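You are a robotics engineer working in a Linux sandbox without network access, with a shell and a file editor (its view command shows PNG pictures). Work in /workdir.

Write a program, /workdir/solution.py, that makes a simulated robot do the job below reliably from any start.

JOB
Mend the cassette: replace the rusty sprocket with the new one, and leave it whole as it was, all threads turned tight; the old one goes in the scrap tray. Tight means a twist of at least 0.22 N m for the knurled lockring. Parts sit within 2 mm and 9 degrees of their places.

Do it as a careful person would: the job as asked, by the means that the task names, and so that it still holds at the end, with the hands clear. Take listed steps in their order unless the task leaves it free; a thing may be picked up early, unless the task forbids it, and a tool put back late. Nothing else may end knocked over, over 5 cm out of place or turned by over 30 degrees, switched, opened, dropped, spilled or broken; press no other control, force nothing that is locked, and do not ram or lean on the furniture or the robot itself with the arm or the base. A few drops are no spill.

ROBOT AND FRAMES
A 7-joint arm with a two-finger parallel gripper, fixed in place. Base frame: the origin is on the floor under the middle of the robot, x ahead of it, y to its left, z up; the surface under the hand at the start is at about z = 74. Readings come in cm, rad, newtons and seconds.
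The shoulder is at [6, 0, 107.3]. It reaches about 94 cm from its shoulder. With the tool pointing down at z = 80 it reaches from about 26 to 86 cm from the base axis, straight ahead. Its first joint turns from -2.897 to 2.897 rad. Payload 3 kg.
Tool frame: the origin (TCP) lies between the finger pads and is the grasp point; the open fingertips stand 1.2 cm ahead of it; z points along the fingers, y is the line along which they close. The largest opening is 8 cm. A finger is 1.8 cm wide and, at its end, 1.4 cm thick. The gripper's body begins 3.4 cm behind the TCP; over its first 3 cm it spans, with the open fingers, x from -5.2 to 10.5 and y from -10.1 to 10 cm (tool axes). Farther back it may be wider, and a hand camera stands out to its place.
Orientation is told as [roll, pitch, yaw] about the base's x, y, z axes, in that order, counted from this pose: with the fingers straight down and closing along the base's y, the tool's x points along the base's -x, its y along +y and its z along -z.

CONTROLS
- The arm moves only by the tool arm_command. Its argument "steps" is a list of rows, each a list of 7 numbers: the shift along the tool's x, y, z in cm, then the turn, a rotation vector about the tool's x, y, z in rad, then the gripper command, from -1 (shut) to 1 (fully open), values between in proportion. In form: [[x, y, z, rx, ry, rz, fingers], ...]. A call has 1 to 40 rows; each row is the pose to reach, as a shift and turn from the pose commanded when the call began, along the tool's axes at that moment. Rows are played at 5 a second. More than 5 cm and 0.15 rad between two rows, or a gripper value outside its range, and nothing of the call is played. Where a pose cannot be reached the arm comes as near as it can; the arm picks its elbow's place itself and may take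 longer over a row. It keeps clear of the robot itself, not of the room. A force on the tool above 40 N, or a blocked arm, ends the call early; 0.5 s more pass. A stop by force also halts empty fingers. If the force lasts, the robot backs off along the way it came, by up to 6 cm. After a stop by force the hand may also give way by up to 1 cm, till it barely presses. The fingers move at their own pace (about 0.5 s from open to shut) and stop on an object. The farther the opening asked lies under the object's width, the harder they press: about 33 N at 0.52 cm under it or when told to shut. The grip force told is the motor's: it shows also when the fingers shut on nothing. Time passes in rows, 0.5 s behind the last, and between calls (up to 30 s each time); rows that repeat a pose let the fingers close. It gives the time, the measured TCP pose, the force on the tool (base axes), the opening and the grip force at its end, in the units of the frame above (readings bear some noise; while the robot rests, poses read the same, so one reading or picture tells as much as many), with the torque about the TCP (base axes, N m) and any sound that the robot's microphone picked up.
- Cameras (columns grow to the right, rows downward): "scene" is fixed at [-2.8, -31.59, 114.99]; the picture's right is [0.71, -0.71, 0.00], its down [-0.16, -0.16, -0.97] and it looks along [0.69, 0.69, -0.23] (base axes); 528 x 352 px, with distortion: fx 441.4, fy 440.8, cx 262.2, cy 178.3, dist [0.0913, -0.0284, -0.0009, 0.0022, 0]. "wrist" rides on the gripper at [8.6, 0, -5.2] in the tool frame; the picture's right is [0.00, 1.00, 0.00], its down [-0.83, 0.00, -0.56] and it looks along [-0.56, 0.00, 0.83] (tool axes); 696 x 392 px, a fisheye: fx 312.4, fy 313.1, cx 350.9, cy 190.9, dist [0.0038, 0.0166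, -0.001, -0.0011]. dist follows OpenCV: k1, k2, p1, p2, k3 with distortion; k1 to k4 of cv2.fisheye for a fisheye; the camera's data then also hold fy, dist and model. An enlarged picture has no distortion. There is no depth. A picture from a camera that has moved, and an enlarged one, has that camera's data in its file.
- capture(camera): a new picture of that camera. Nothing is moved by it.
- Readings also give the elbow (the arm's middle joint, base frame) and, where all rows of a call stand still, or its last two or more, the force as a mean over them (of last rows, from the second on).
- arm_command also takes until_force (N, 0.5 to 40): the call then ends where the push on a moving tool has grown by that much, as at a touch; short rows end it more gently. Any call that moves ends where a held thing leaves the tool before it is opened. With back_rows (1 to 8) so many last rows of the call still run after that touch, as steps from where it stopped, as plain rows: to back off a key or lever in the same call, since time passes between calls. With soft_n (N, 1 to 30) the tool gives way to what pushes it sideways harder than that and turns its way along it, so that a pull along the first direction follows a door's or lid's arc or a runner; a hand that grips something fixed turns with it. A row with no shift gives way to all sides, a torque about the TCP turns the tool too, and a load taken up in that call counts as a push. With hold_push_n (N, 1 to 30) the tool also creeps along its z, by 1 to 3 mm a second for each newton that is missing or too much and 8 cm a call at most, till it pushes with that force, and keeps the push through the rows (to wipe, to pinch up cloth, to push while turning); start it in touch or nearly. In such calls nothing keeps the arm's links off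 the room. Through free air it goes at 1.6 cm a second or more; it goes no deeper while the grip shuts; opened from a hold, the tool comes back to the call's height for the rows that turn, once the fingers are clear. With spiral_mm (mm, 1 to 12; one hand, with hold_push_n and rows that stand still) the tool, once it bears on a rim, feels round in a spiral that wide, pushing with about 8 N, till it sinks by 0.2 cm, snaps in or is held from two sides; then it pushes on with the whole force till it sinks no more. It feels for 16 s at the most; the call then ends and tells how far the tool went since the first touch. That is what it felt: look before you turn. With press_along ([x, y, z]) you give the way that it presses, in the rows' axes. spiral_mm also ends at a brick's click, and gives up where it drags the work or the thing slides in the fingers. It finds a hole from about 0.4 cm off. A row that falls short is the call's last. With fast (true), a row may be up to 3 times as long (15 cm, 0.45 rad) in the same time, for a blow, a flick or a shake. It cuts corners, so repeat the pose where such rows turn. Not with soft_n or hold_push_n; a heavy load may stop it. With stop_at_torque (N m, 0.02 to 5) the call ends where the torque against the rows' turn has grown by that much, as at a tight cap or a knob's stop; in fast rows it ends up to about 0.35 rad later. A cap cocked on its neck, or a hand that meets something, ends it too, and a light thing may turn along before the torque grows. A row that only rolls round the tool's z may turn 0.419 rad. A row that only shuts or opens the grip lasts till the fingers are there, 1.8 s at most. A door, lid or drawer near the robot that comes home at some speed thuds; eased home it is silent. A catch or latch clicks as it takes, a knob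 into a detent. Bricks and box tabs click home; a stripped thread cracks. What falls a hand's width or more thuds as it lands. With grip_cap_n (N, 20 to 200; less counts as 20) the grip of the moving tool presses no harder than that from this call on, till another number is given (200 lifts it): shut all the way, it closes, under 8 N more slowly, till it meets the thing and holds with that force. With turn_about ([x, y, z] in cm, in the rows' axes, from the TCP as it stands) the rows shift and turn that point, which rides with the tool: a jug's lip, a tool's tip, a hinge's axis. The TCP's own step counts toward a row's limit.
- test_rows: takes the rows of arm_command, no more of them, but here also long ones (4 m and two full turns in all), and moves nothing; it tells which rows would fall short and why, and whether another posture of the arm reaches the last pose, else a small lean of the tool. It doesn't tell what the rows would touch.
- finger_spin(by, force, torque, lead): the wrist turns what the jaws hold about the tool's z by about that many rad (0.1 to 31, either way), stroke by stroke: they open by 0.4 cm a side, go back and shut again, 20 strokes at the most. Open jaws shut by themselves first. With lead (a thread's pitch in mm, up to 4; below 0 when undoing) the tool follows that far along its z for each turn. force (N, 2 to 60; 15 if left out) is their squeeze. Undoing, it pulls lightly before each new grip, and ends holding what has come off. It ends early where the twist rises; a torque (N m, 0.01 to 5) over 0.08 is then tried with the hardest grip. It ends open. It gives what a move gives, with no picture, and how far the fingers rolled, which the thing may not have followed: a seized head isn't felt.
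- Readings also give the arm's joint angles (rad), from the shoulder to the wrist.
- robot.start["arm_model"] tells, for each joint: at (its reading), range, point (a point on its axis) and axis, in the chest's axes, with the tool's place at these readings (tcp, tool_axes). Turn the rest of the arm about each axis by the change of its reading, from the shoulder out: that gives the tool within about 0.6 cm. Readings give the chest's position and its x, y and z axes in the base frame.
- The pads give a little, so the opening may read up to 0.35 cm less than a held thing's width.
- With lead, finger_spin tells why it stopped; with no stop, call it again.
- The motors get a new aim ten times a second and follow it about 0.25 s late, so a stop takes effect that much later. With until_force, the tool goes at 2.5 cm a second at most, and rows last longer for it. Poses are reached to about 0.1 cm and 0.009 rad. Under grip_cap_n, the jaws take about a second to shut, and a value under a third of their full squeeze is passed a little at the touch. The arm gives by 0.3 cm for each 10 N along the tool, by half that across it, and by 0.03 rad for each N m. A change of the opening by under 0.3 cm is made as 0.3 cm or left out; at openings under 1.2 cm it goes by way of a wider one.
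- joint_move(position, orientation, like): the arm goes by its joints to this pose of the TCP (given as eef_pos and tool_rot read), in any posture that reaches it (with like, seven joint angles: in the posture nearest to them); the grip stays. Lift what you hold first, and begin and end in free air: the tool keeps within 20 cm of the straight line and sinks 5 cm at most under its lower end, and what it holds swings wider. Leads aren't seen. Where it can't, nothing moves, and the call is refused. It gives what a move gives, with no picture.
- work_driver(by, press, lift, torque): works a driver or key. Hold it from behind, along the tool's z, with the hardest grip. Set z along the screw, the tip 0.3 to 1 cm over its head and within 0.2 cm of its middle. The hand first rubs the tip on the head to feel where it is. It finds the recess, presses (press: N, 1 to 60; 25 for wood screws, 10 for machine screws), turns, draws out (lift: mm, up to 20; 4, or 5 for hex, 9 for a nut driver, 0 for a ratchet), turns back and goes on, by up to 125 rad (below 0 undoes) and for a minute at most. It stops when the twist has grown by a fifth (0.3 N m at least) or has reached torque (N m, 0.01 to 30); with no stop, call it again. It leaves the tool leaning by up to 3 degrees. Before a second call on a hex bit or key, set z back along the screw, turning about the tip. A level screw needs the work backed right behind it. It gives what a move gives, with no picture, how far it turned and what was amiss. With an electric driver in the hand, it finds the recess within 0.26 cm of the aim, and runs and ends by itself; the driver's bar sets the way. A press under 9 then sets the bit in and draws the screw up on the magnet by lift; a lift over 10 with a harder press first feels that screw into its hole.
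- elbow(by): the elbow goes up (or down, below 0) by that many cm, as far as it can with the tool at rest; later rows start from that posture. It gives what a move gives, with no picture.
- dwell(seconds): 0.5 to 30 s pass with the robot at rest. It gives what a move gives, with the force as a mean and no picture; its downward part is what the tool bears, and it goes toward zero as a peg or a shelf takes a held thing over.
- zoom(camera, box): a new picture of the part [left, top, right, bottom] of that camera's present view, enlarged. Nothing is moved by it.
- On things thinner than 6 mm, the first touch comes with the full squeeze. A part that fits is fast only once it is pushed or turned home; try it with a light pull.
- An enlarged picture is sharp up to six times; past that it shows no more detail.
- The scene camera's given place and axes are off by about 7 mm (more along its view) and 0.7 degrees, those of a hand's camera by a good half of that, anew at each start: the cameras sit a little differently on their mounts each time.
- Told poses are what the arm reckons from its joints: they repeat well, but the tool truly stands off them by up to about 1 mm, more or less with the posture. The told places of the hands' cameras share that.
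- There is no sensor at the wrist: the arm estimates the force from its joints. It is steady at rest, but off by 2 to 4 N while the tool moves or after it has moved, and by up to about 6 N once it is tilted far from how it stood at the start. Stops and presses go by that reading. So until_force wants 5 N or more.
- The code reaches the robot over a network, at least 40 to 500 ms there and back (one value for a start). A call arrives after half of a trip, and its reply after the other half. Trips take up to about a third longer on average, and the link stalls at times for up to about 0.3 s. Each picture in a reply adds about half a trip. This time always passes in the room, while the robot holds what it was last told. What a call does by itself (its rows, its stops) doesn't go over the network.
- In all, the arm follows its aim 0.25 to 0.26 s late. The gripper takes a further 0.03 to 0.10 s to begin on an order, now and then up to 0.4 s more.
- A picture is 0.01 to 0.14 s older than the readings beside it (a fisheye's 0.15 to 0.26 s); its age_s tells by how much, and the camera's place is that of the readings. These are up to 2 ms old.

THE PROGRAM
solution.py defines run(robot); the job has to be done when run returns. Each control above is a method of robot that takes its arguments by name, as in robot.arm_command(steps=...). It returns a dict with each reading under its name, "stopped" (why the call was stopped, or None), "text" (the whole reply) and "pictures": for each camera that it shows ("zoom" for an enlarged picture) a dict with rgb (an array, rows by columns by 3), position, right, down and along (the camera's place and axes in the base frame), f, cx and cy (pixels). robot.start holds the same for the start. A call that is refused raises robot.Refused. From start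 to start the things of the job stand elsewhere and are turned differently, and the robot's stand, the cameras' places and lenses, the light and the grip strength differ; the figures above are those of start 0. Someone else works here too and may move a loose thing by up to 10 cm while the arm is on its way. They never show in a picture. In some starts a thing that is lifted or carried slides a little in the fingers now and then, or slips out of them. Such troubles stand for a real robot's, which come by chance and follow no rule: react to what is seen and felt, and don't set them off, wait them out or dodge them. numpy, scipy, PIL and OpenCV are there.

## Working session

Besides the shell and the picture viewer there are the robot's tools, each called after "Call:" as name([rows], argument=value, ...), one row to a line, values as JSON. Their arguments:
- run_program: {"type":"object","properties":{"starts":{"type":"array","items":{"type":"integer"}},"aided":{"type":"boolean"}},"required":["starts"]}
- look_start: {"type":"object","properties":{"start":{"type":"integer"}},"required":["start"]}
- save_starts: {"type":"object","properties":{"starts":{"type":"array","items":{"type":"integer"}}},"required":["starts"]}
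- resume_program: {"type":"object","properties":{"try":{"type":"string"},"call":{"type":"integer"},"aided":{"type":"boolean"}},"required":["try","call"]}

Start 0 reads:
time_s: 0.0
eef_pos: [34.43, 35.51, 109.84]
tool_rot: [0.0, 0.0, 0.002]
wrist_force: [0.0, 0.0, 0.0]
torque: [0.0, 0.0, 0.0]
opening: 7.99
gripper_force: 0.1
joint angles: [0.894, -0.3, 0.002, 2.325, 0.0, 1.119, 0.894]
elbow: [5.08, -1.11, 139.91]
chest position: [-0.0, -0.01, 107.29]
chest axes: [[1.0, 0.0004, 0.0], [-0.0004, 1.0, 0.0], [0.0, 0.0, 1.0]]
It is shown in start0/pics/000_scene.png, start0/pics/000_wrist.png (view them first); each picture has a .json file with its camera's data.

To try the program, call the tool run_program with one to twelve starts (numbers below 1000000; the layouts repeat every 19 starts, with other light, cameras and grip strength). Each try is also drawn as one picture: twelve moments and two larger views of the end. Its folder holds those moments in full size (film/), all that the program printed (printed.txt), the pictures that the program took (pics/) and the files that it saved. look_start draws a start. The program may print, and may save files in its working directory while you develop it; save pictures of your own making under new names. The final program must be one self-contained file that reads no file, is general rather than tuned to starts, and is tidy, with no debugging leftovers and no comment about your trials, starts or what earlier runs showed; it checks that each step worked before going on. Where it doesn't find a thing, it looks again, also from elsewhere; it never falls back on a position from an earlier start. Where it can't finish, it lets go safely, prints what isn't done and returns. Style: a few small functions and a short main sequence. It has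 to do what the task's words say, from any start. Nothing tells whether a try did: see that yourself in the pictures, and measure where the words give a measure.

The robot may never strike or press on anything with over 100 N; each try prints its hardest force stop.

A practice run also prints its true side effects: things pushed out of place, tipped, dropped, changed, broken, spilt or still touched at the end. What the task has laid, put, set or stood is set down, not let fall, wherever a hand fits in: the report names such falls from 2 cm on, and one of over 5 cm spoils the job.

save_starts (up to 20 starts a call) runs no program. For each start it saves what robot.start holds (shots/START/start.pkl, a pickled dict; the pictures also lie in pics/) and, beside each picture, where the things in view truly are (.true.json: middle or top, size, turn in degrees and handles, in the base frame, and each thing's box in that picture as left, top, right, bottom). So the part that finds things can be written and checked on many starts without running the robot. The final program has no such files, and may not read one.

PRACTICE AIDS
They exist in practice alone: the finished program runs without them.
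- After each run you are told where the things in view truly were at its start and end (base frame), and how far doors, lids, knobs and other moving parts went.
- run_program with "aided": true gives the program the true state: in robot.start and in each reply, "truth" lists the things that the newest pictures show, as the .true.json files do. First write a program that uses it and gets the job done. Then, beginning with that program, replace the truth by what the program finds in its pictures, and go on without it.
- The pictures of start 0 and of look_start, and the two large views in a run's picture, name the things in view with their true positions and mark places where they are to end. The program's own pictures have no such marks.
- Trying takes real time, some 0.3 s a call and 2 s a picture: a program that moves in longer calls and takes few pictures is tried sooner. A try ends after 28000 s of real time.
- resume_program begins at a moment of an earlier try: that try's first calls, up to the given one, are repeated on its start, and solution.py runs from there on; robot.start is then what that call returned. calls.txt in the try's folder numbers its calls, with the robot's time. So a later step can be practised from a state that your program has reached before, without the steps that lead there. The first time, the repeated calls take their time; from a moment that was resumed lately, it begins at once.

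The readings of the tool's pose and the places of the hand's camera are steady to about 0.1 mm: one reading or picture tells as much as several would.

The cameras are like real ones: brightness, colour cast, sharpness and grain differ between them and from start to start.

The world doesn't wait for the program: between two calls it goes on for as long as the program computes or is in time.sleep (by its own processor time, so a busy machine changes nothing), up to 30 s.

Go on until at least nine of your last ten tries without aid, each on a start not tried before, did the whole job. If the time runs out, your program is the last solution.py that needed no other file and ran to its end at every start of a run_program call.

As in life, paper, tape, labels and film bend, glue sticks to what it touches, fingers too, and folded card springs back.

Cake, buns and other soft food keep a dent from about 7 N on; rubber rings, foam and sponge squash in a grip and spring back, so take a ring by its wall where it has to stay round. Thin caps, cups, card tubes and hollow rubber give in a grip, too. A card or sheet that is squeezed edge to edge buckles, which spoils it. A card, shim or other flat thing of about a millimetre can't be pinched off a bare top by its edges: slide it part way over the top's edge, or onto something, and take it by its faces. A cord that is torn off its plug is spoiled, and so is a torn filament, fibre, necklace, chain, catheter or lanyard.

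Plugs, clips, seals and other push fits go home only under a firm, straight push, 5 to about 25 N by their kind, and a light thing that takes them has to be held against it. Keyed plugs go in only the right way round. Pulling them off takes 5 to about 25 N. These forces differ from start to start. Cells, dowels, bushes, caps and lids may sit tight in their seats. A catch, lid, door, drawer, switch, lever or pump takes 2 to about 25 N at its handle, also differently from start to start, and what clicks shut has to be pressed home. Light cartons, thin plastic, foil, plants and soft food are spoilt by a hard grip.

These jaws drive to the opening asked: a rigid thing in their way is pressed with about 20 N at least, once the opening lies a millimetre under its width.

```bash
cd /workdir && ls -laR . | head -50 && cat start0/pics/*.json; nproc; python3 -c "import cv2, numpy, scipy; print(cv2.__version__, numpy.__version__, scipy.__version__)"
```

```text
.:
total 16
drwxr-xr-x  4 agent agent 4096 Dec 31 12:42 .
drwxr-xr-x 22 root  root  4096 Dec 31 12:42 ..
drwxr-xr-x  2 agent agent 4096 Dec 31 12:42 pics
drwxr-xr-x  3 agent agent 4096 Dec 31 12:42 start0

./pics:
total 8
drwxr-xr-x 2 agent agent 4096 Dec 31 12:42 .
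drwxr-xr-x 4 agent agent 4096 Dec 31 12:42 ..

./start0:
total 12
drwxr-xr-x 3 agent agent 4096 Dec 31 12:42 .
drwxr-xr-x 4 agent agent 4096 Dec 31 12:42 ..
drwxr-xr-x 2 agent agent 4096 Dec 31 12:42 pics

./start0/pics:
total 660
drwxr-xr-x 2 agent agent   4096 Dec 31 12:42 .
drwxr-xr-x 3 agent agent   4096 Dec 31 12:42 ..
-rw-r--r-- 1 agent agent    275 Jan  1  1970 000_scene.json
-rw-r--r-- 1 agent agent 279958 Jan  1  1970 000_scene.png
-rw-r--r-- 1 agent agent    268 Jan  1  1970 000_wrist.json
-rw-r--r-- 1 agent agent 375828 Jan  1  1970 000_wrist.png
{"position": [-2.8, -31.59, 114.99], "right": [0.7051, -0.7091, 0.0], "down": [-0.1622, -0.1613, -0.9735], "along": [0.6903, 0.6864, -0.2287], "f": 441.4, "cx": 262.2, "cy": 178.3, "fy": 440.8, "dist": [0.0913, -0.0284, -0.0009, 0.0022, 0], "model": "radial", "age_s": 0.108}{"position": [25.77, 35.48, 115.05], "right": [-0.0016, 1.0, 0.0003], "down": [0.8273, 0.0011, 0.5617], "along": [0.5617, 0.001, -0.8273], "f": 312.4, "cx": 350.9, "cy": 190.9, "fy": 313.1, "dist": [0.0038, 0.0166, -0.001, -0.0011], "model": "fisheye", "age_s": 0.167}2
4.12.0 2.3.5 1.16.1
```

View /workdir/start0/pics/000_scene.png

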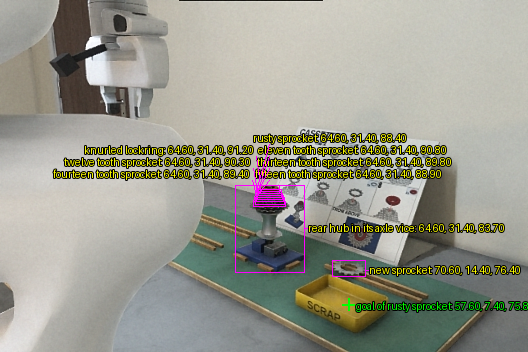

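View /workdir/start0/pics/000_wrist.png

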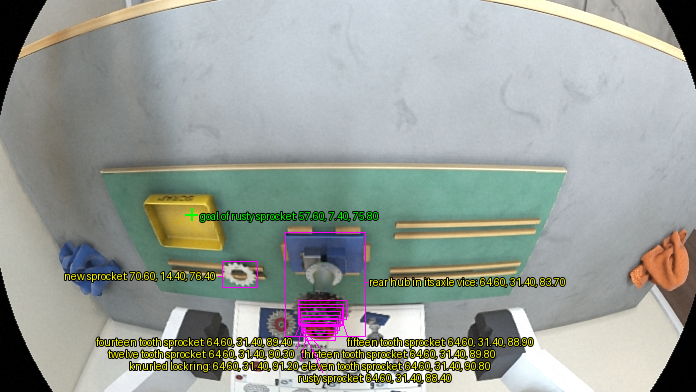

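Call:
save_starts(starts=[0,1,2,3,4,5,6,7,8,9,10,11,12,13,14,15,16,17,18])

```text
shots/0: start.pkl, pics/000_scene.true.json, pics/000_wrist.true.json
shots/1: start.pkl, pics/000_scene.true.json, pics/000_wrist.true.json
shots/2: start.pkl, pics/000_scene.true.json, pics/000_wrist.true.json
shots/3: start.pkl, pics/000_scene.true.json, pics/000_wrist.true.json
shots/4: start.pkl, pics/000_scene.true.json, pics/000_wrist.true.json
shots/5: start.pkl, pics/000_scene.true.json, pics/000_wrist.true.json
shots/6: start.pkl, pics/000_scene.true.json, pics/000_wrist.true.json
shots/7: start.pkl, pics/000_scene.true.json, pics/000_wrist.true.json
shots/8: start.pkl, pics/000_scene.true.json, pics/000_wrist.true.json
shots/9: start.pkl, pics/000_scene.true.json, pics/000_wrist.true.json
shots/10: start.pkl, pics/000_scene.true.json, pics/000_wrist.true.json
shots/11: start.pkl, pics/000_scene.true.json, pics/000_wrist.true.json
shots/12: start.pkl, pics/000_scene.true.json, pics/000_wrist.true.json
shots/13: start.pkl, pics/000_scene.true.json, pics/000_wrist.true.json
shots/14: start.pkl, pics/000_scene.true.json, pics/000_wrist.true.json
shots/15: start.pkl, pics/000_scene.true.json, pics/000_wrist.true.json
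shots/16: start.pkl, pics/000_scene.true.json, pics/000_wrist.true.json
shots/17: start.pkl, pics/000_scene.true.json, pics/000_wrist.true.json
shots/18: start.pkl, pics/000_scene.true.json, pics/000_wrist.true.json
```

Call:
look_start(start=1)

```text
time_s: 0.0
eef_pos: [44.27, 23.33, 119.52]
tool_rot: [-0.002, -0.002, 0.002]
wrist_force: [0.1, -0.1, 0.0]
torque: [0.02, 0.01, 0.0]
opening: 8.0
gripper_force: 0.1
joint angles: [0.489, -0.356, 0.051, 2.126, 0.016, 1.37, 0.532]
elbow: [2.9, -1.21, 139.79]
chest position: [0.01, -0.01, 107.3]
chest axes: [[1.0, 0.0, 0.0], [0.0, 1.0, 0.0], [0.0, 0.0, 1.0]]
pictures: runs/002_start1/pics/000_scene.png, runs/002_start1/pics/000_wrist.png
```

```bash
cd /workdir && ls -R shots/0 && cat shots/0/pics/000_scene.true.json; echo; cat shots/0/pics/000_wrist.true.json; python3 -c "
import pickle
d=pickle.load(open('shots/0/start.pkl','rb'))
for k,v in d.items():
    if k!='pictures': print(k,v)
for k,v in d['pictures'].items():
    print(k,{a:b for a,b in v.items() if a!='rgb'})
"
```

```text
shots/0:
pics
start.pkl

shots/0/pics:
000_scene.json
000_scene.png
000_scene.true.json
000_wrist.json
000_wrist.png
000_wrist.true.json
{"time_s": 0.0, "things": [{"name": "new sprocket", "centre": [70.6, 14.4, 76.4], "size": [6.7, 6.6, 0.5], "yaw": -90.0, "tilt": 0, "foot_top_z": [76.2, 76.7], "box": [332, 260, 365, 276]}, {"name": "fifteen tooth sprocket", "centre": [64.6, 31.4, 88.9], "size": [6.3, 6.2, 0.5], "yaw": -90.0, "tilt": 0, "foot_top_z": [88.7, 89.1], "box": [255, 197, 284, 204]}, {"name": "fourteen tooth sprocket", "centre": [64.6, 31.4, 89.4], "size": [5.9, 5.8, 0.5], "yaw": -90.0, "tilt": 0, "foot_top_z": [89.1, 89.6], "box": [256, 195, 283, 201]}, {"name": "thirteen tooth sprocket", "centre": [64.6, 31.4, 89.8], "size": [5.5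, 5.4, 0.5], "yaw": -90.0, "tilt": 0, "foot_top_z": [89.6, 90.1], "box": [257, 193, 282, 199]}, {"name": "twelve tooth sprocket", "centre": [64.6, 31.4, 90.3], "size": [5.1, 5.0, 0.5], "yaw": -90.0, "tilt": 0, "foot_top_z": [90.1, 90.6], "box": [257, 191, 281, 197]}, {"name": "eleven tooth sprocket", "centre": [64.6, 31.4, 90.8], "size": [4.7, 4.6, 0.5], "yaw": -90.0, "tilt": 0, "foot_top_z": [90.6, 91.0], "box": [258, 189, 281, 195]}, {"name": "knurled lockring", "centre": [64.6, 31.4, 91.2], "size": [4.0, 4.0, 1.2], "yaw": -90.0, "tilt": 0, "foot_top_z": [90.6, 91.7], "box": [260, 185, 279, 193]}, {"name": "rusty sprocket", "centre": [64.6, 31.4, 88.4], "size": [6.7, 6.6, 0.5], "yaw": -90.0, "tilt": 0, "foot_top_z": [88.2, 88.7], "box": [253, 201, 285, 206]}, {"name": "scrap tray", "top": [57.6, 7.4, 75.8], "size": [12.0, 9.0], "yaw": 90.0}, {"name": "rear hub in its axle vice", "centre": [64.6, 31.4, 83.7], "size": [13.0, 9.0, 16.5], "yaw": -90.0, "tilt": 0, "foot_top_z": [75.4, 91.9], "box": [235, 185, 304, 272]}]}
{"time_s": 0.0, "things": [{"name": "new sprocket", "centre": [70.6, 14.4, 76.4], "size": [6.7, 6.6, 0.5], "yaw": -90.0, "tilt": 0, "foot_top_z": [76.2, 76.7], "box": [222, 261, 257, 287]}, {"name": "fifteen tooth sprocket", "centre": [64.6, 31.4, 88.9], "size": [6.3, 6.2, 0.5], "yaw": -90.0, "tilt": 0, "foot_top_z": [88.7, 89.1], "box": [298, 304, 343, 324]}, {"name": "fourteen tooth sprocket", "centre": [64.6, 31.4, 89.4], "size": [5.9, 5.8, 0.5], "yaw": -90.0, "tilt": 0, "foot_top_z": [89.1, 89.6], "box": [299, 307, 342, 325]}, {"name": "thirteen tooth sprocket", "centre": [64.6, 31.4, 89.8], "size": [5.5, 5.4, 0.5], "yaw": -90.0, "tilt": 0, "foot_top_z": [89.6, 90.1], "box": [301, 311, 340, 326]}, {"name": "twelve tooth sprocket", "centre": [64.6, 31.4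, 90.3], "size": [5.1, 5.0, 0.5], "yaw": -90.0, "tilt": 0, "foot_top_z": [90.1, 90.6], "box": [301, 315, 339, 330]}, {"name": "eleven tooth sprocket", "centre": [64.6, 31.4, 90.8], "size": [4.7, 4.6, 0.5], "yaw": -90.0, "tilt": 0, "foot_top_z": [90.6, 91.0], "box": [302, 318, 337, 333]}, {"name": "knurled lockring", "centre": [64.6, 31.4, 91.2], "size": [4.0, 4.0, 1.2], "yaw": -90.0, "tilt": 0, "foot_top_z": [90.6, 91.7], "box": [305, 322, 335, 340]}, {"name": "rusty sprocket", "centre": [64.6, 31.4, 88.4], "size": [6.7, 6.6, 0.5], "yaw": -90.0, "tilt": 0, "foot_top_z": [88.2, 88.7], "box": [298, 300, 346, 319]}, {"name": "scrap tray", "top": [57.6, 7.4, 75.8], "size": [12.0, 9.0], "yaw": 90.0}, {"name": "rear hub in its axle vice", "centre": [64.6, 31.4, 83.7], "size": [13.0, 9.0, 16.5], "yaw": -90.0, "tilt": 0, "foot_top_z": [75.4, 91.9], "box": [285, 232, 365, 336]}]}stopped None
text time_s: 0.0
eef_pos: [34.43, 35.51, 109.84]
tool_rot: [0.0, 0.0, 0.002]
wrist_force: [0.0, 0.0, 0.0]
torque: [0.0, 0.0, 0.0]
opening: 7.99
gripper_force: 0.1
joint angles: [0.894, -0.3, 0.002, 2.325, 0.0, 1.119, 0.894]
elbow: [5.08, -1.11, 139.91]
chest position: [-0.0, -0.01, 107.29]
chest axes: [[1.0, 0.0004, 0.0], [-0.0004, 1.0, 0.0], [0.0, 0.0, 1.0]]
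time_s 0.0
eef_pos [34.43, 35.51, 109.84]
tool_rot [0.0, 0.0, 0.002]
wrist_force [0.0, 0.0, 0.0]
torque [0.0, 0.0, 0.0]
opening 7.99
gripper_force 0.1
joint angles [0.894, -0.3, 0.002, 2.325, 0.0, 1.119, 0.894]
elbow [5.08, -1.11, 139.91]
chest position [-0.0, -0.01, 107.29]
chest axes [[1.0, 0.0004, 0.0], [-0.0004, 1.0, 0.0], [0.0, 0.0, 1.0]]
arm_model {'at': [0.89361, -0.30089, 0.00157, 2.32408, 0.00017, 1.11823, 0.89431], 'range': [[-2.86234, 2.86234], [-1.72788, 1.72788], [-2.86234, 2.86234], [0.10472, 3.03687], [-2.86234, 2.86234], [-0.57596, 3.12414], [-3.64774, 2.07694]], 'point': [[6.0, 0.0, 0.0], [6.0, 0.0, 0.0], [0.13, -7.3, 30.18], [5.06, -1.15, 32.63], [28.92, 28.61, 23.26], [28.92, 28.61, 23.26], [34.43, 35.47, 12.56]], 'axis': [[0.0, 0.0, 1.0], [-0.7793, 0.6267, 0.0], [-0.1858, -0.231, 0.9551], [-0.7802, 0.6255, -0.0005], [0.5627, 0.7016, -0.4371], [-0.7802, 0.6255, -0.0004], [0.0004, -0.0001, -1.0]], 'slides': [False, False, False, False, False, False, False], 'tcp': [34.43, 35.47, 2.56], 'tool_axes': [[-1.0, -0.0007, -0.0004], [-0.0007, 1.0, -0.0001], [0.0004, -0.0001, -1.0]]}
scene {'position': array([ -2.8 , -31.59, 114.99]), 'right': array([ 0.7051, -0.7091,  0.    ]), 'down': array([-0.1622, -0.1613, -0.9735]), 'along': array([ 0.6903,  0.6864, -0.2287]), 'f': 441.4, 'cx': 262.2, 'cy': 178.3, 'fy': 440.8, 'dist': array([ 0.0913, -0.0284, -0.0009,  0.0022,  0.    ]), 'model': 'radial', 'age_s': 0.108}
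wrist {'position': array([ 25.77,  35.48, 115.05]), 'right': array([-1.6e-03,  1.0e+00,  3.0e-04]), 'down': array([0.8273, 0.0011, 0.5617]), 'along': array([ 0.5617,  0.001 , -0.8273]), 'f': 312.4, 'cx': 350.9, 'cy': 190.9, 'fy': 313.1, 'dist': array([ 0.0038,  0.0166, -0.001 , -0.0011]), 'model': 'fisheye', 'age_s': 0.167}
```

View /workdir/runs/002_start1/pics/000_scene.png

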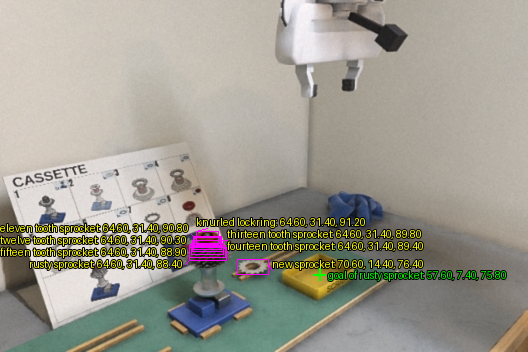

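View /workdir/runs/002_start1/pics/000_wrist.png

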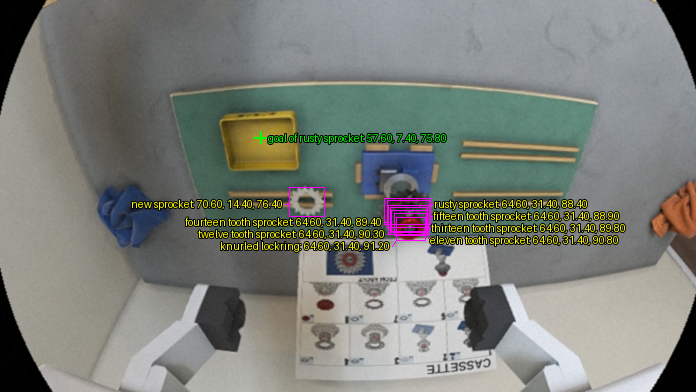

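```bash
cd /workdir && python3 -c "
import pickle,json
for s in range(19):
    d=pickle.load(open(f'shots/{s}/start.pkl','rb'))
    T={}
    for c in ['scene','wrist']:
        for t in json.load(open(f'shots/{s}/pics/000_{c}.true.json'))['things']:
            T.setdefault(t['name'],[t,''])[1]+=c[0]
    print('==',s,d['eef_pos'],d['tool_rot'],d['chest position'],d['pictures']['scene']['position'],d['pictures']['wrist']['position'],d['pictures']['wrist']['f'],d['pictures']['wrist']['rgb'].shape,d['pictures']['scene']['rgb'].shape)
    for n,(t,c) in T.items():
        print('   ',n,c,t.get('centre',t.get('top')),t['size'],t['yaw'],t.get('foot_top_z'))
"
python3 -c "
import cv2,numpy as np
for c in ['wrist','scene']:
    ims=[cv2.imread(f'/workdir/shots/{s}/pics/000_{c}.png') for s in range(19)]
    ims.append(ims[0]*0)
    for i,m in enumerate(ims): cv2.putText(m,str(i),(10,30),0,1,(0,0,255),2)
    M=np.vstack([np.hstack(ims[i*4:i*4+4]) for i in range(5)])
    cv2.imwrite(f'/workdir/all_{c}.png',cv2.resize(M,None,fx=0.72,fy=0.72,interpolation=cv2.INTER_AREA))
"
```

```text
== 0 [34.43, 35.51, 109.84] [0.0, 0.0, 0.002] [-0.0, -0.01, 107.29] [ -2.8  -31.59 114.99] [ 25.77  35.48 115.05] 312.4 (392, 696, 3) (352, 528, 3)
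    new sprocket sw [70.6, 14.4, 76.4] [6.7, 6.6, 0.5] -90.0 [76.2, 76.7]
    fifteen tooth sprocket sw [64.6, 31.4, 88.9] [6.3, 6.2, 0.5] -90.0 [88.7, 89.1]
    fourteen tooth sprocket sw [64.6, 31.4, 89.4] [5.9, 5.8, 0.5] -90.0 [89.1, 89.6]
    thirteen tooth sprocket sw [64.6, 31.4, 89.8] [5.5, 5.4, 0.5] -90.0 [89.6, 90.1]
    twelve tooth sprocket sw [64.6, 31.4, 90.3] [5.1, 5.0, 0.5] -90.0 [90.1, 90.6]
    eleven tooth sprocket sw [64.6, 31.4, 90.8] [4.7, 4.6, 0.5] -90.0 [90.6, 91.0]
    knurled lockring sw [64.6, 31.4, 91.2] [4.0, 4.0, 1.2] -90.0 [90.6, 91.7]
    rusty sprocket sw [64.6, 31.4, 88.4] [6.7, 6.6, 0.5] -90.0 [88.2, 88.7]
    scrap tray sw [57.6, 7.4, 75.8] [12.0, 9.0] 90.0 None
    rear hub in its axle vice sw [64.6, 31.4, 83.7] [13.0, 9.0, 16.5] -90.0 [75.4, 91.9]
== 1 [44.27, 23.33, 119.52] [-0.002, -0.002, 0.002] [0.01, -0.01, 107.3] [  1.2   79.65 127.01] [ 35.66  23.33 124.73] 312.4 (392, 696, 3) (352, 528, 3)
    new sprocket sw [70.6, 14.4, 76.4] [6.7, 6.6, 0.5] -90.0 [76.2, 76.7]
    fifteen tooth sprocket sw [64.6, 31.4, 88.9] [6.3, 6.2, 0.5] -90.0 [88.7, 89.1]
    fourteen tooth sprocket sw [64.6, 31.4, 89.4] [5.9, 5.8, 0.5] -90.0 [89.1, 89.6]
    thirteen tooth sprocket sw [64.6, 31.4, 89.8] [5.5, 5.4, 0.5] -90.0 [89.6, 90.1]
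    twelve tooth sprocket sw [64.6, 31.4, 90.3] [5.1, 5.0, 0.5] -90.0 [90.1, 90.6]
    eleven tooth sprocket sw [64.6, 31.4, 90.8] [4.7, 4.6, 0.5] -90.0 [90.6, 91.0]
    knurled lockring sw [64.6, 31.4, 91.2] [4.0, 4.0, 1.2] -90.0 [90.6, 91.7]
    rusty sprocket sw [64.6, 31.4, 88.4] [6.7, 6.6, 0.5] -90.0 [88.2, 88.7]
    scrap tray sw [57.6, 7.4, 75.8] [12.0, 9.0] 90.0 None
== 2 [48.38, 24.79, 115.66] [0.0, 0.0, 0.0] [0.01, -0.01, 107.31] [  6.51 -41.63 126.48] [ 39.71  24.78 120.85] 312.4 (392, 696, 3) (352, 528, 3)
    new sprocket sw [75.6, 4.4, 76.4] [6.7, 6.6, 0.5] -90.0 [76.2, 76.7]
    fifteen tooth sprocket sw [69.6, 21.4, 88.9] [6.3, 6.2, 0.5] -90.0 [88.7, 89.1]
    fourteen tooth sprocket sw [69.6, 21.4, 89.4] [5.9, 5.8, 0.5] -90.0 [89.1, 89.6]
    thirteen tooth sprocket sw [69.6, 21.4, 89.8] [5.5, 5.4, 0.5] -90.0 [89.6, 90.1]
    twelve tooth sprocket sw [69.6, 21.4, 90.3] [5.1, 5.0, 0.5] -90.0 [90.1, 90.6]
    eleven tooth sprocket sw [69.6, 21.4, 90.8] [4.7, 4.6, 0.5] -90.0 [90.6, 91.0]
    knurled lockring sw [69.6, 21.4, 91.2] [4.0, 4.0, 1.2] -90.0 [90.6, 91.7]
    rusty sprocket sw [69.6, 21.4, 88.4] [6.7, 6.6, 0.5] -90.0 [88.2, 88.7]
    scrap tray sw [62.6, -2.6, 75.8] [12.0, 9.0] 90.0 None
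    rear hub in its axle vice sw [69.6, 21.4, 83.7] [13.0, 9.0, 16.5] -90.0 [75.4, 91.9]
== 3 [43.82, 28.08, 109.92] [0.0, 0.002, 0.0] [-0.0, -0.01, 107.3] [  1.81  77.25 125.79] [ 35.18  28.12 115.12] 312.4 (392, 696, 3) (352, 528, 3)
    new sprocket sw [70.6, 14.4, 76.4] [6.7, 6.6, 0.5] -90.0 [76.2, 76.7]
    fifteen tooth sprocket sw [64.6, 31.4, 88.9] [6.3, 6.2, 0.5] -90.0 [88.7, 89.1]
    fourteen tooth sprocket sw [64.6, 31.4, 89.4] [5.9, 5.8, 0.5] -90.0 [89.1, 89.6]
    thirteen tooth sprocket sw [64.6, 31.4, 89.8] [5.5, 5.4, 0.5] -90.0 [89.6, 90.1]
    twelve tooth sprocket sw [64.6, 31.4, 90.3] [5.1, 5.0, 0.5] -90.0 [90.1, 90.6]
    eleven tooth sprocket sw [64.6, 31.4, 90.8] [4.7, 4.6, 0.5] -90.0 [90.6, 91.0]
    knurled lockring sw [64.6, 31.4, 91.2] [4.0, 4.0, 1.2] -90.0 [90.6, 91.7]
    rusty sprocket sw [64.6, 31.4, 88.4] [6.7, 6.6, 0.5] -90.0 [88.2, 88.7]
    scrap tray ssww [57.6, 7.4, 75.8] [12.0, 9.0] 90.0 None
    rear hub in its axle vice sw [64.6, 31.4, 83.7] [13.0, 9.0, 16.5] -90.0 [75.4, 91.9]
    cassette work board sw [64.6, 31.4, 75.1] [82.0, 33.0, 2.2] -90.0 [74.0, 76.2]
== 4 [33.04, 26.31, 115.7] [0.0, 0.0, 0.0] [0.0, -0.01, 107.29] [ -0.8  112.31 140.06] [ 24.35  26.33 120.89] 312.4 (392, 696, 3) (352, 528, 3)
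    new sprocket sw [70.6, 9.4, 76.4] [6.7, 6.6, 0.5] -90.0 [76.2, 76.7]
    fifteen tooth sprocket sw [64.6, 26.4, 88.9] [6.3, 6.2, 0.5] -90.0 [88.7, 89.1]
    fourteen tooth sprocket sw [64.6, 26.4, 89.4] [5.9, 5.8, 0.5] -90.0 [89.1, 89.6]
    thirteen tooth sprocket sw [64.6, 26.4, 89.8] [5.5, 5.4, 0.5] -90.0 [89.6, 90.1]
    twelve tooth sprocket sw [64.6, 26.4, 90.3] [5.1, 5.0, 0.5] -90.0 [90.1, 90.6]
    eleven tooth sprocket sw [64.6, 26.4, 90.8] [4.7, 4.6, 0.5] -90.0 [90.6, 91.0]
    knurled lockring sw [64.6, 26.4, 91.2] [4.0, 4.0, 1.2] -90.0 [90.6, 91.7]
    rusty sprocket sw [64.6, 26.4, 88.4] [6.7, 6.6, 0.5] -90.0 [88.2, 88.7]
    scrap tray sw [57.6, 2.4, 75.8] [12.0, 9.0] 90.0 None
== 5 [49.83, -13.15, 112.26] [0.0, 0.0, 0.0] [-0.02, 0.01, 107.31] [-24.08  98.48 132.39] [ 41.18 -13.17 117.45] 312.4 (392, 696, 3) (352, 528, 3)
    new sprocket sw [70.6, 14.4, 76.4] [6.7, 6.6, 0.5] -90.0 [76.2, 76.7]
    fifteen tooth sprocket sw [64.6, 31.4, 88.9] [6.3, 6.2, 0.5] -90.0 [88.7, 89.1]
    fourteen tooth sprocket sw [64.6, 31.4, 89.4] [5.9, 5.8, 0.5] -90.0 [89.1, 89.6]
    thirteen tooth sprocket sw [64.6, 31.4, 89.8] [5.5, 5.4, 0.5] -90.0 [89.6, 90.1]
    twelve tooth sprocket sw [64.6, 31.4, 90.3] [5.1, 5.0, 0.5] -90.0 [90.1, 90.6]
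    eleven tooth sprocket sw [64.6, 31.4, 90.8] [4.7, 4.6, 0.5] -90.0 [90.6, 91.0]
    knurled lockring sw [64.6, 31.4, 91.2] [4.0, 4.0, 1.2] -90.0 [90.6, 91.7]
    rusty sprocket sw [64.6, 31.4, 88.4] [6.7, 6.6, 0.5] -90.0 [88.2, 88.7]
    scrap tray ssww [57.6, 7.4, 75.8] [12.0, 9.0] 90.0 None
== 6 [46.66, -16.73, 110.15] [0.0, 0.002, 0.002] [0.02, 0.0, 107.3] [ 12.65  86.99 121.33] [ 38.02 -16.76 115.37] 312.4 (392, 696, 3) (352, 528, 3)
    new sprocket sw [70.6, 14.4, 76.4] [6.7, 6.6, 0.5] -90.0 [76.2, 76.7]
    fifteen tooth sprocket sw [64.6, 31.4, 88.9] [6.3, 6.2, 0.5] -90.0 [88.7, 89.1]
    fourteen tooth sprocket sw [64.6, 31.4, 89.4] [5.9, 5.8, 0.5] -90.0 [89.1, 89.6]
    thirteen tooth sprocket sw [64.6, 31.4, 89.8] [5.5, 5.4, 0.5] -90.0 [89.6, 90.1]
    twelve tooth sprocket sw [64.6, 31.4, 90.3] [5.1, 5.0, 0.5] -90.0 [90.1, 90.6]
    eleven tooth sprocket sw [64.6, 31.4, 90.8] [4.7, 4.6, 0.5] -90.0 [90.6, 91.0]
    knurled lockring sw [64.6, 31.4, 91.2] [4.0, 4.0, 1.2] -90.0 [90.6, 91.7]
    rusty sprocket sw [64.6, 31.4, 88.4] [6.7, 6.6, 0.5] -90.0 [88.2, 88.7]
    scrap tray ssww [57.6, 7.4, 75.8] [12.0, 9.0] 90.0 None
== 7 [35.28, 12.87, 119.11] [0.003, 0.0, -0.008] [-0.01, -0.01, 107.31] [  7.03  97.09 114.47] [ 26.62  12.94 124.3 ] 312.4 (392, 696, 3) (352, 528, 3)
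    new sprocket sw [70.6, 24.4, 76.4] [6.7, 6.6, 0.5] -90.0 [76.2, 76.7]
    fifteen tooth sprocket sw [64.6, 41.4, 88.9] [6.3, 6.2, 0.5] -90.0 [88.7, 89.1]
    fourteen tooth sprocket sw [64.6, 41.4, 89.4] [5.9, 5.8, 0.5] -90.0 [89.1, 89.6]
    thirteen tooth sprocket sw [64.6, 41.4, 89.8] [5.5, 5.4, 0.5] -90.0 [89.6, 90.1]
    twelve tooth sprocket sw [64.6, 41.4, 90.3] [5.1, 5.0, 0.5] -90.0 [90.1, 90.6]
    eleven tooth sprocket sw [64.6, 41.4, 90.8] [4.7, 4.6, 0.5] -90.0 [90.6, 91.0]
    knurled lockring sw [64.6, 41.4, 91.2] [4.0, 4.0, 1.2] -90.0 [90.6, 91.7]
    rusty sprocket sw [64.6, 41.4, 88.4] [6.7, 6.6, 0.5] -90.0 [88.2, 88.7]
    scrap tray sw [57.6, 17.4, 75.8] [12.0, 9.0] 90.0 None
== 8 [39.35, 5.38, 109.8] [0.0, 0.002, 0.0] [-0.01, 0.0, 107.3] [ 11.85 121.85 142.37] [ 30.7    5.36 115.02] 312.4 (392, 696, 3) (352, 528, 3)
    new sprocket sw [70.6, 14.4, 76.4] [6.7, 6.6, 0.5] -90.0 [76.2, 76.7]
    fifteen tooth sprocket sw [64.6, 31.4, 88.9] [6.3, 6.2, 0.5] -90.0 [88.7, 89.1]
    fourteen tooth sprocket sw [64.6, 31.4, 89.4] [5.9, 5.8, 0.5] -90.0 [89.1, 89.6]
    thirteen tooth sprocket sw [64.6, 31.4, 89.8] [5.5, 5.4, 0.5] -90.0 [89.6, 90.1]
    twelve tooth sprocket sw [64.6, 31.4, 90.3] [5.1, 5.0, 0.5] -90.0 [90.1, 90.6]
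    eleven tooth sprocket sw [64.6, 31.4, 90.8] [4.7, 4.6, 0.5] -90.0 [90.6, 91.0]
    knurled lockring sw [64.6, 31.4, 91.2] [4.0, 4.0, 1.2] -90.0 [90.6, 91.7]
    rusty sprocket sw [64.6, 31.4, 88.4] [6.7, 6.6, 0.5] -90.0 [88.2, 88.7]
    scrap tray ssww [57.6, 7.4, 75.8] [12.0, 9.0] 90.0 None
== 9 [46.68, 8.01, 118.74] [0.0, -0.002, 0.0] [0.01, -0.0, 107.3] [  9.94  80.62 124.82] [ 38.01   8.03 123.94] 312.4 (392, 696, 3) (352, 528, 3)
    new sprocket sw [70.6, 9.4, 76.4] [6.7, 6.6, 0.5] -90.0 [76.2, 76.7]
    fifteen tooth sprocket sw [64.6, 26.4, 88.9] [6.3, 6.2, 0.5] -90.0 [88.7, 89.1]
    fourteen tooth sprocket sw [64.6, 26.4, 89.4] [5.9, 5.8, 0.5] -90.0 [89.1, 89.6]
    thirteen tooth sprocket sw [64.6, 26.4, 89.8] [5.5, 5.4, 0.5] -90.0 [89.6, 90.1]
    twelve tooth sprocket sw [64.6, 26.4, 90.3] [5.1, 5.0, 0.5] -90.0 [90.1, 90.6]
    eleven tooth sprocket sw [64.6, 26.4, 90.8] [4.7, 4.6, 0.5] -90.0 [90.6, 91.0]
    knurled lockring sw [64.6, 26.4, 91.2] [4.0, 4.0, 1.2] -90.0 [90.6, 91.7]
    rusty sprocket sw [64.6, 26.4, 88.4] [6.7, 6.6, 0.5] -90.0 [88.2, 88.7]
    scrap tray ssww [57.6, 2.4, 75.8] [12.0, 9.0] 90.0 None
== 10 [37.08, 38.71, 112.13] [0.0, 0.0, 0.0] [0.01, -0.01, 107.31] [  6.69 -31.22 128.86] [ 28.41  38.71 117.31] 312.4 (392, 696, 3) (352, 528, 3)
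    new sprocket sw [80.6, 14.4, 76.4] [6.7, 6.6, 0.5] -90.0 [76.2, 76.7]
    fifteen tooth sprocket sw [74.6, 31.4, 88.9] [6.3, 6.2, 0.5] -90.0 [88.7, 89.1]
    fourteen tooth sprocket sw [74.6, 31.4, 89.4] [5.9, 5.8, 0.5] -90.0 [89.1, 89.6]
    thirteen tooth sprocket sw [74.6, 31.4, 89.8] [5.5, 5.4, 0.5] -90.0 [89.6, 90.1]
    twelve tooth sprocket sw [74.6, 31.4, 90.3] [5.1, 5.0, 0.5] -90.0 [90.1, 90.6]
    eleven tooth sprocket sw [74.6, 31.4, 90.8] [4.7, 4.6, 0.5] -90.0 [90.6, 91.0]
    knurled lockring sw [74.6, 31.4, 91.2] [4.0, 4.0, 1.2] -90.0 [90.6, 91.7]
    rusty sprocket sw [74.6, 31.4, 88.4] [6.7, 6.6, 0.5] -90.0 [88.2, 88.7]
    scrap tray sw [67.6, 7.4, 75.8] [12.0, 9.0] 90.0 None
== 11 [37.54, 26.55, 118.4] [0.0, 0.0, 0.0] [0.02, 0.01, 107.31] [  7.13  90.9  116.29] [ 28.86  26.53 123.62] 312.4 (392, 696, 3) (352, 528, 3)
    new sprocket sw [70.6, 19.4, 76.4] [6.7, 6.6, 0.5] -90.0 [76.2, 76.7]
    fifteen tooth sprocket sw [64.6, 36.4, 88.9] [6.3, 6.2, 0.5] -90.0 [88.7, 89.1]
    fourteen tooth sprocket sw [64.6, 36.4, 89.4] [5.9, 5.8, 0.5] -90.0 [89.1, 89.6]
    thirteen tooth sprocket sw [64.6, 36.4, 89.8] [5.5, 5.4, 0.5] -90.0 [89.6, 90.1]
    twelve tooth sprocket sw [64.6, 36.4, 90.3] [5.1, 5.0, 0.5] -90.0 [90.1, 90.6]
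    eleven tooth sprocket sw [64.6, 36.4, 90.8] [4.7, 4.6, 0.5] -90.0 [90.6, 91.0]
    knurled lockring sw [64.6, 36.4, 91.2] [4.0, 4.0, 1.2] -90.0 [90.6, 91.7]
    rusty sprocket sw [64.6, 36.4, 88.4] [6.7, 6.6, 0.5] -90.0 [88.2, 88.7]
    scrap tray sw [57.6, 12.4, 75.8] [12.0, 9.0] 90.0 None
== 12 [44.64, -20.27, 110.02] [0.002, 0.002, 0.0] [0.01, -0.0, 107.29] [-23.21  95.7  132.42] [ 36.   -20.29 115.23] 312.4 (392, 696, 3) (352, 528, 3)
    new sprocket sw [75.6, 9.4, 76.4] [6.7, 6.6, 0.5] -90.0 [76.2, 76.7]
    fifteen tooth sprocket sw [69.6, 26.4, 88.9] [6.3, 6.2, 0.5] -90.0 [88.7, 89.1]
    fourteen tooth sprocket sw [69.6, 26.4, 89.4] [5.9, 5.8, 0.5] -90.0 [89.1, 89.6]
    thirteen tooth sprocket sw [69.6, 26.4, 89.8] [5.5, 5.4, 0.5] -90.0 [89.6, 90.1]
    twelve tooth sprocket sw [69.6, 26.4, 90.3] [5.1, 5.0, 0.5] -90.0 [90.1, 90.6]
    eleven tooth sprocket sw [69.6, 26.4, 90.8] [4.7, 4.6, 0.5] -90.0 [90.6, 91.0]
    knurled lockring sw [69.6, 26.4, 91.2] [4.0, 4.0, 1.2] -90.0 [90.6, 91.7]
    rusty sprocket sw [69.6, 26.4, 88.4] [6.7, 6.6, 0.5] -90.0 [88.2, 88.7]
    scrap tray ssww [62.6, 2.4, 75.8] [12.0, 9.0] 90.0 None
== 13 [44.12, -3.52, 114.9] [0.0, 0.0, 0.0] [-0.01, 0.02, 107.31] [  7.71 122.48 136.08] [ 35.51  -3.53 120.09] 312.4 (392, 696, 3) (352, 528, 3)
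    new sprocket sw [70.6, 14.4, 76.4] [6.7, 6.6, 0.5] -90.0 [76.2, 76.7]
    fifteen tooth sprocket sw [64.6, 31.4, 88.9] [6.3, 6.2, 0.5] -90.0 [88.7, 89.1]
    fourteen tooth sprocket sw [64.6, 31.4, 89.4] [5.9, 5.8, 0.5] -90.0 [89.1, 89.6]
    thirteen tooth sprocket sw [64.6, 31.4, 89.8] [5.5, 5.4, 0.5] -90.0 [89.6, 90.1]
    twelve tooth sprocket sw [64.6, 31.4, 90.3] [5.1, 5.0, 0.5] -90.0 [90.1, 90.6]
    eleven tooth sprocket sw [64.6, 31.4, 90.8] [4.7, 4.6, 0.5] -90.0 [90.6, 91.0]
    knurled lockring sw [64.6, 31.4, 91.2] [4.0, 4.0, 1.2] -90.0 [90.6, 91.7]
    rusty sprocket sw [64.6, 31.4, 88.4] [6.7, 6.6, 0.5] -90.0 [88.2, 88.7]
    scrap tray ssww [57.6, 7.4, 75.8] [12.0, 9.0] 90.0 None
== 14 [51.55, -7.21, 119.44] [0.0, 0.0, 0.0] [0.01, 0.0, 107.29] [ 17.43  92.48 115.37] [ 42.92  -7.27 124.65] 312.4 (392, 696, 3) (352, 528, 3)
    new sprocket sw [70.6, 14.4, 76.4] [6.7, 6.6, 0.5] -90.0 [76.2, 76.7]
    fifteen tooth sprocket sw [64.6, 31.4, 88.9] [6.3, 6.2, 0.5] -90.0 [88.7, 89.1]
    fourteen tooth sprocket sw [64.6, 31.4, 89.4] [5.9, 5.8, 0.5] -90.0 [89.1, 89.6]
    thirteen tooth sprocket sw [64.6, 31.4, 89.8] [5.5, 5.4, 0.5] -90.0 [89.6, 90.1]
    twelve tooth sprocket sw [64.6, 31.4, 90.3] [5.1, 5.0, 0.5] -90.0 [90.1, 90.6]
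    eleven tooth sprocket sw [64.6, 31.4, 90.8] [4.7, 4.6, 0.5] -90.0 [90.6, 91.0]
    knurled lockring sw [64.6, 31.4, 91.2] [4.0, 4.0, 1.2] -90.0 [90.6, 91.7]
    rusty sprocket sw [64.6, 31.4, 88.4] [6.7, 6.6, 0.5] -90.0 [88.2, 88.7]
    scrap tray sw [57.6, 7.4, 75.8] [12.0, 9.0] 90.0 None
== 15 [46.82, 19.36, 115.33] [0.0, 0.0, 0.0] [-0.0, 0.01, 107.3] [  2.8   81.52 120.81] [ 38.19  19.4  120.51] 312.4 (392, 696, 3) (352, 528, 3)
    new sprocket sw [70.6, 14.4, 76.4] [6.7, 6.6, 0.5] -90.0 [76.2, 76.7]
    fifteen tooth sprocket sw [64.6, 31.4, 88.9] [6.3, 6.2, 0.5] -90.0 [88.7, 89.1]
    fourteen tooth sprocket sw [64.6, 31.4, 89.4] [5.9, 5.8, 0.5] -90.0 [89.1, 89.6]
    thirteen tooth sprocket sw [64.6, 31.4, 89.8] [5.5, 5.4, 0.5] -90.0 [89.6, 90.1]
    twelve tooth sprocket sw [64.6, 31.4, 90.3] [5.1, 5.0, 0.5] -90.0 [90.1, 90.6]
    eleven tooth sprocket sw [64.6, 31.4, 90.8] [4.7, 4.6, 0.5] -90.0 [90.6, 91.0]
    knurled lockring sw [64.6, 31.4, 91.2] [4.0, 4.0, 1.2] -90.0 [90.6, 91.7]
    rusty sprocket sw [64.6, 31.4, 88.4] [6.7, 6.6, 0.5] -90.0 [88.2, 88.7]
    scrap tray ssww [57.6, 7.4, 75.8] [12.0, 9.0] 90.0 None
    rear hub in its axle vice sw [64.6, 31.4, 83.7] [13.0, 9.0, 16.5] -90.0 [75.4, 91.9]
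== 16 [36.79, 36.12, 117.76] [0.0, 0.0, 0.002] [0.01, -0.0, 107.3] [-10.14 150.65 162.74] [ 28.14  36.11 122.97] 312.4 (392, 696, 3) (352, 528, 3)
    new sprocket sw [70.6, 14.4, 76.4] [6.7, 6.6, 0.5] -90.0 [76.2, 76.7]
    fifteen tooth sprocket sw [64.6, 31.4, 88.9] [6.3, 6.2, 0.5] -90.0 [88.7, 89.1]
    fourteen tooth sprocket sw [64.6, 31.4, 89.4] [5.9, 5.8, 0.5] -90.0 [89.1, 89.6]
    thirteen tooth sprocket sw [64.6, 31.4, 89.8] [5.5, 5.4, 0.5] -90.0 [89.6, 90.1]
    twelve tooth sprocket sw [64.6, 31.4, 90.3] [5.1, 5.0, 0.5] -90.0 [90.1, 90.6]
    eleven tooth sprocket sw [64.6, 31.4, 90.8] [4.7, 4.6, 0.5] -90.0 [90.6, 91.0]
    knurled lockring sw [64.6, 31.4, 91.2] [4.0, 4.0, 1.2] -90.0 [90.6, 91.7]
    rusty sprocket sw [64.6, 31.4, 88.4] [6.7, 6.6, 0.5] -90.0 [88.2, 88.7]
    scrap tray sw [57.6, 7.4, 75.8] [12.0, 9.0] 90.0 None
== 17 [49.59, -0.8, 111.5] [0.0, 0.0, 0.0] [-0.0, 0.02, 107.31] [-16.41 112.94 117.36] [ 40.97  -0.85 116.69] 312.4 (392, 696, 3) (352, 528, 3)
    new sprocket sw [70.6, 14.4, 76.4] [6.7, 6.6, 0.5] -90.0 [76.2, 76.7]
    fifteen tooth sprocket sw [64.6, 31.4, 88.9] [6.3, 6.2, 0.5] -90.0 [88.7, 89.1]
    fourteen tooth sprocket sw [64.6, 31.4, 89.4] [5.9, 5.8, 0.5] -90.0 [89.1, 89.6]
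    thirteen tooth sprocket sw [64.6, 31.4, 89.8] [5.5, 5.4, 0.5] -90.0 [89.6, 90.1]
    twelve tooth sprocket sw [64.6, 31.4, 90.3] [5.1, 5.0, 0.5] -90.0 [90.1, 90.6]
    eleven tooth sprocket sw [64.6, 31.4, 90.8] [4.7, 4.6, 0.5] -90.0 [90.6, 91.0]
    knurled lockring sw [64.6, 31.4, 91.2] [4.0, 4.0, 1.2] -90.0 [90.6, 91.7]
    rusty sprocket sw [64.6, 31.4, 88.4] [6.7, 6.6, 0.5] -90.0 [88.2, 88.7]
    scrap tray ssww [57.6, 7.4, 75.8] [12.0, 9.0] 90.0 None
== 18 [35.12, -13.6, 119.76] [0.0, 0.0, 0.0] [0.03, -0.02, 107.3] [-13.71 110.59 129.49] [ 26.46 -13.61 124.96] 312.4 (392, 696, 3) (352, 528, 3)
    new sprocket sw [70.6, 14.4, 76.4] [6.7, 6.6, 0.5] -90.0 [76.2, 76.7]
    fifteen tooth sprocket sw [64.6, 31.4, 88.9] [6.3, 6.2, 0.5] -90.0 [88.7, 89.1]
    fourteen tooth sprocket sw [64.6, 31.4, 89.4] [5.9, 5.8, 0.5] -90.0 [89.1, 89.6]
    thirteen tooth sprocket sw [64.6, 31.4, 89.8] [5.5, 5.4, 0.5] -90.0 [89.6, 90.1]
    twelve tooth sprocket sw [64.6, 31.4, 90.3] [5.1, 5.0, 0.5] -90.0 [90.1, 90.6]
    eleven tooth sprocket sw [64.6, 31.4, 90.8] [4.7, 4.6, 0.5] -90.0 [90.6, 91.0]
    knurled lockring sw [64.6, 31.4, 91.2] [4.0, 4.0, 1.2] -90.0 [90.6, 91.7]
    rusty sprocket sw [64.6, 31.4, 88.4] [6.7, 6.6, 0.5] -90.0 [88.2, 88.7]
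    scrap tray sw [57.6, 7.4, 75.8] [12.0, 9.0] 90.0 None
```

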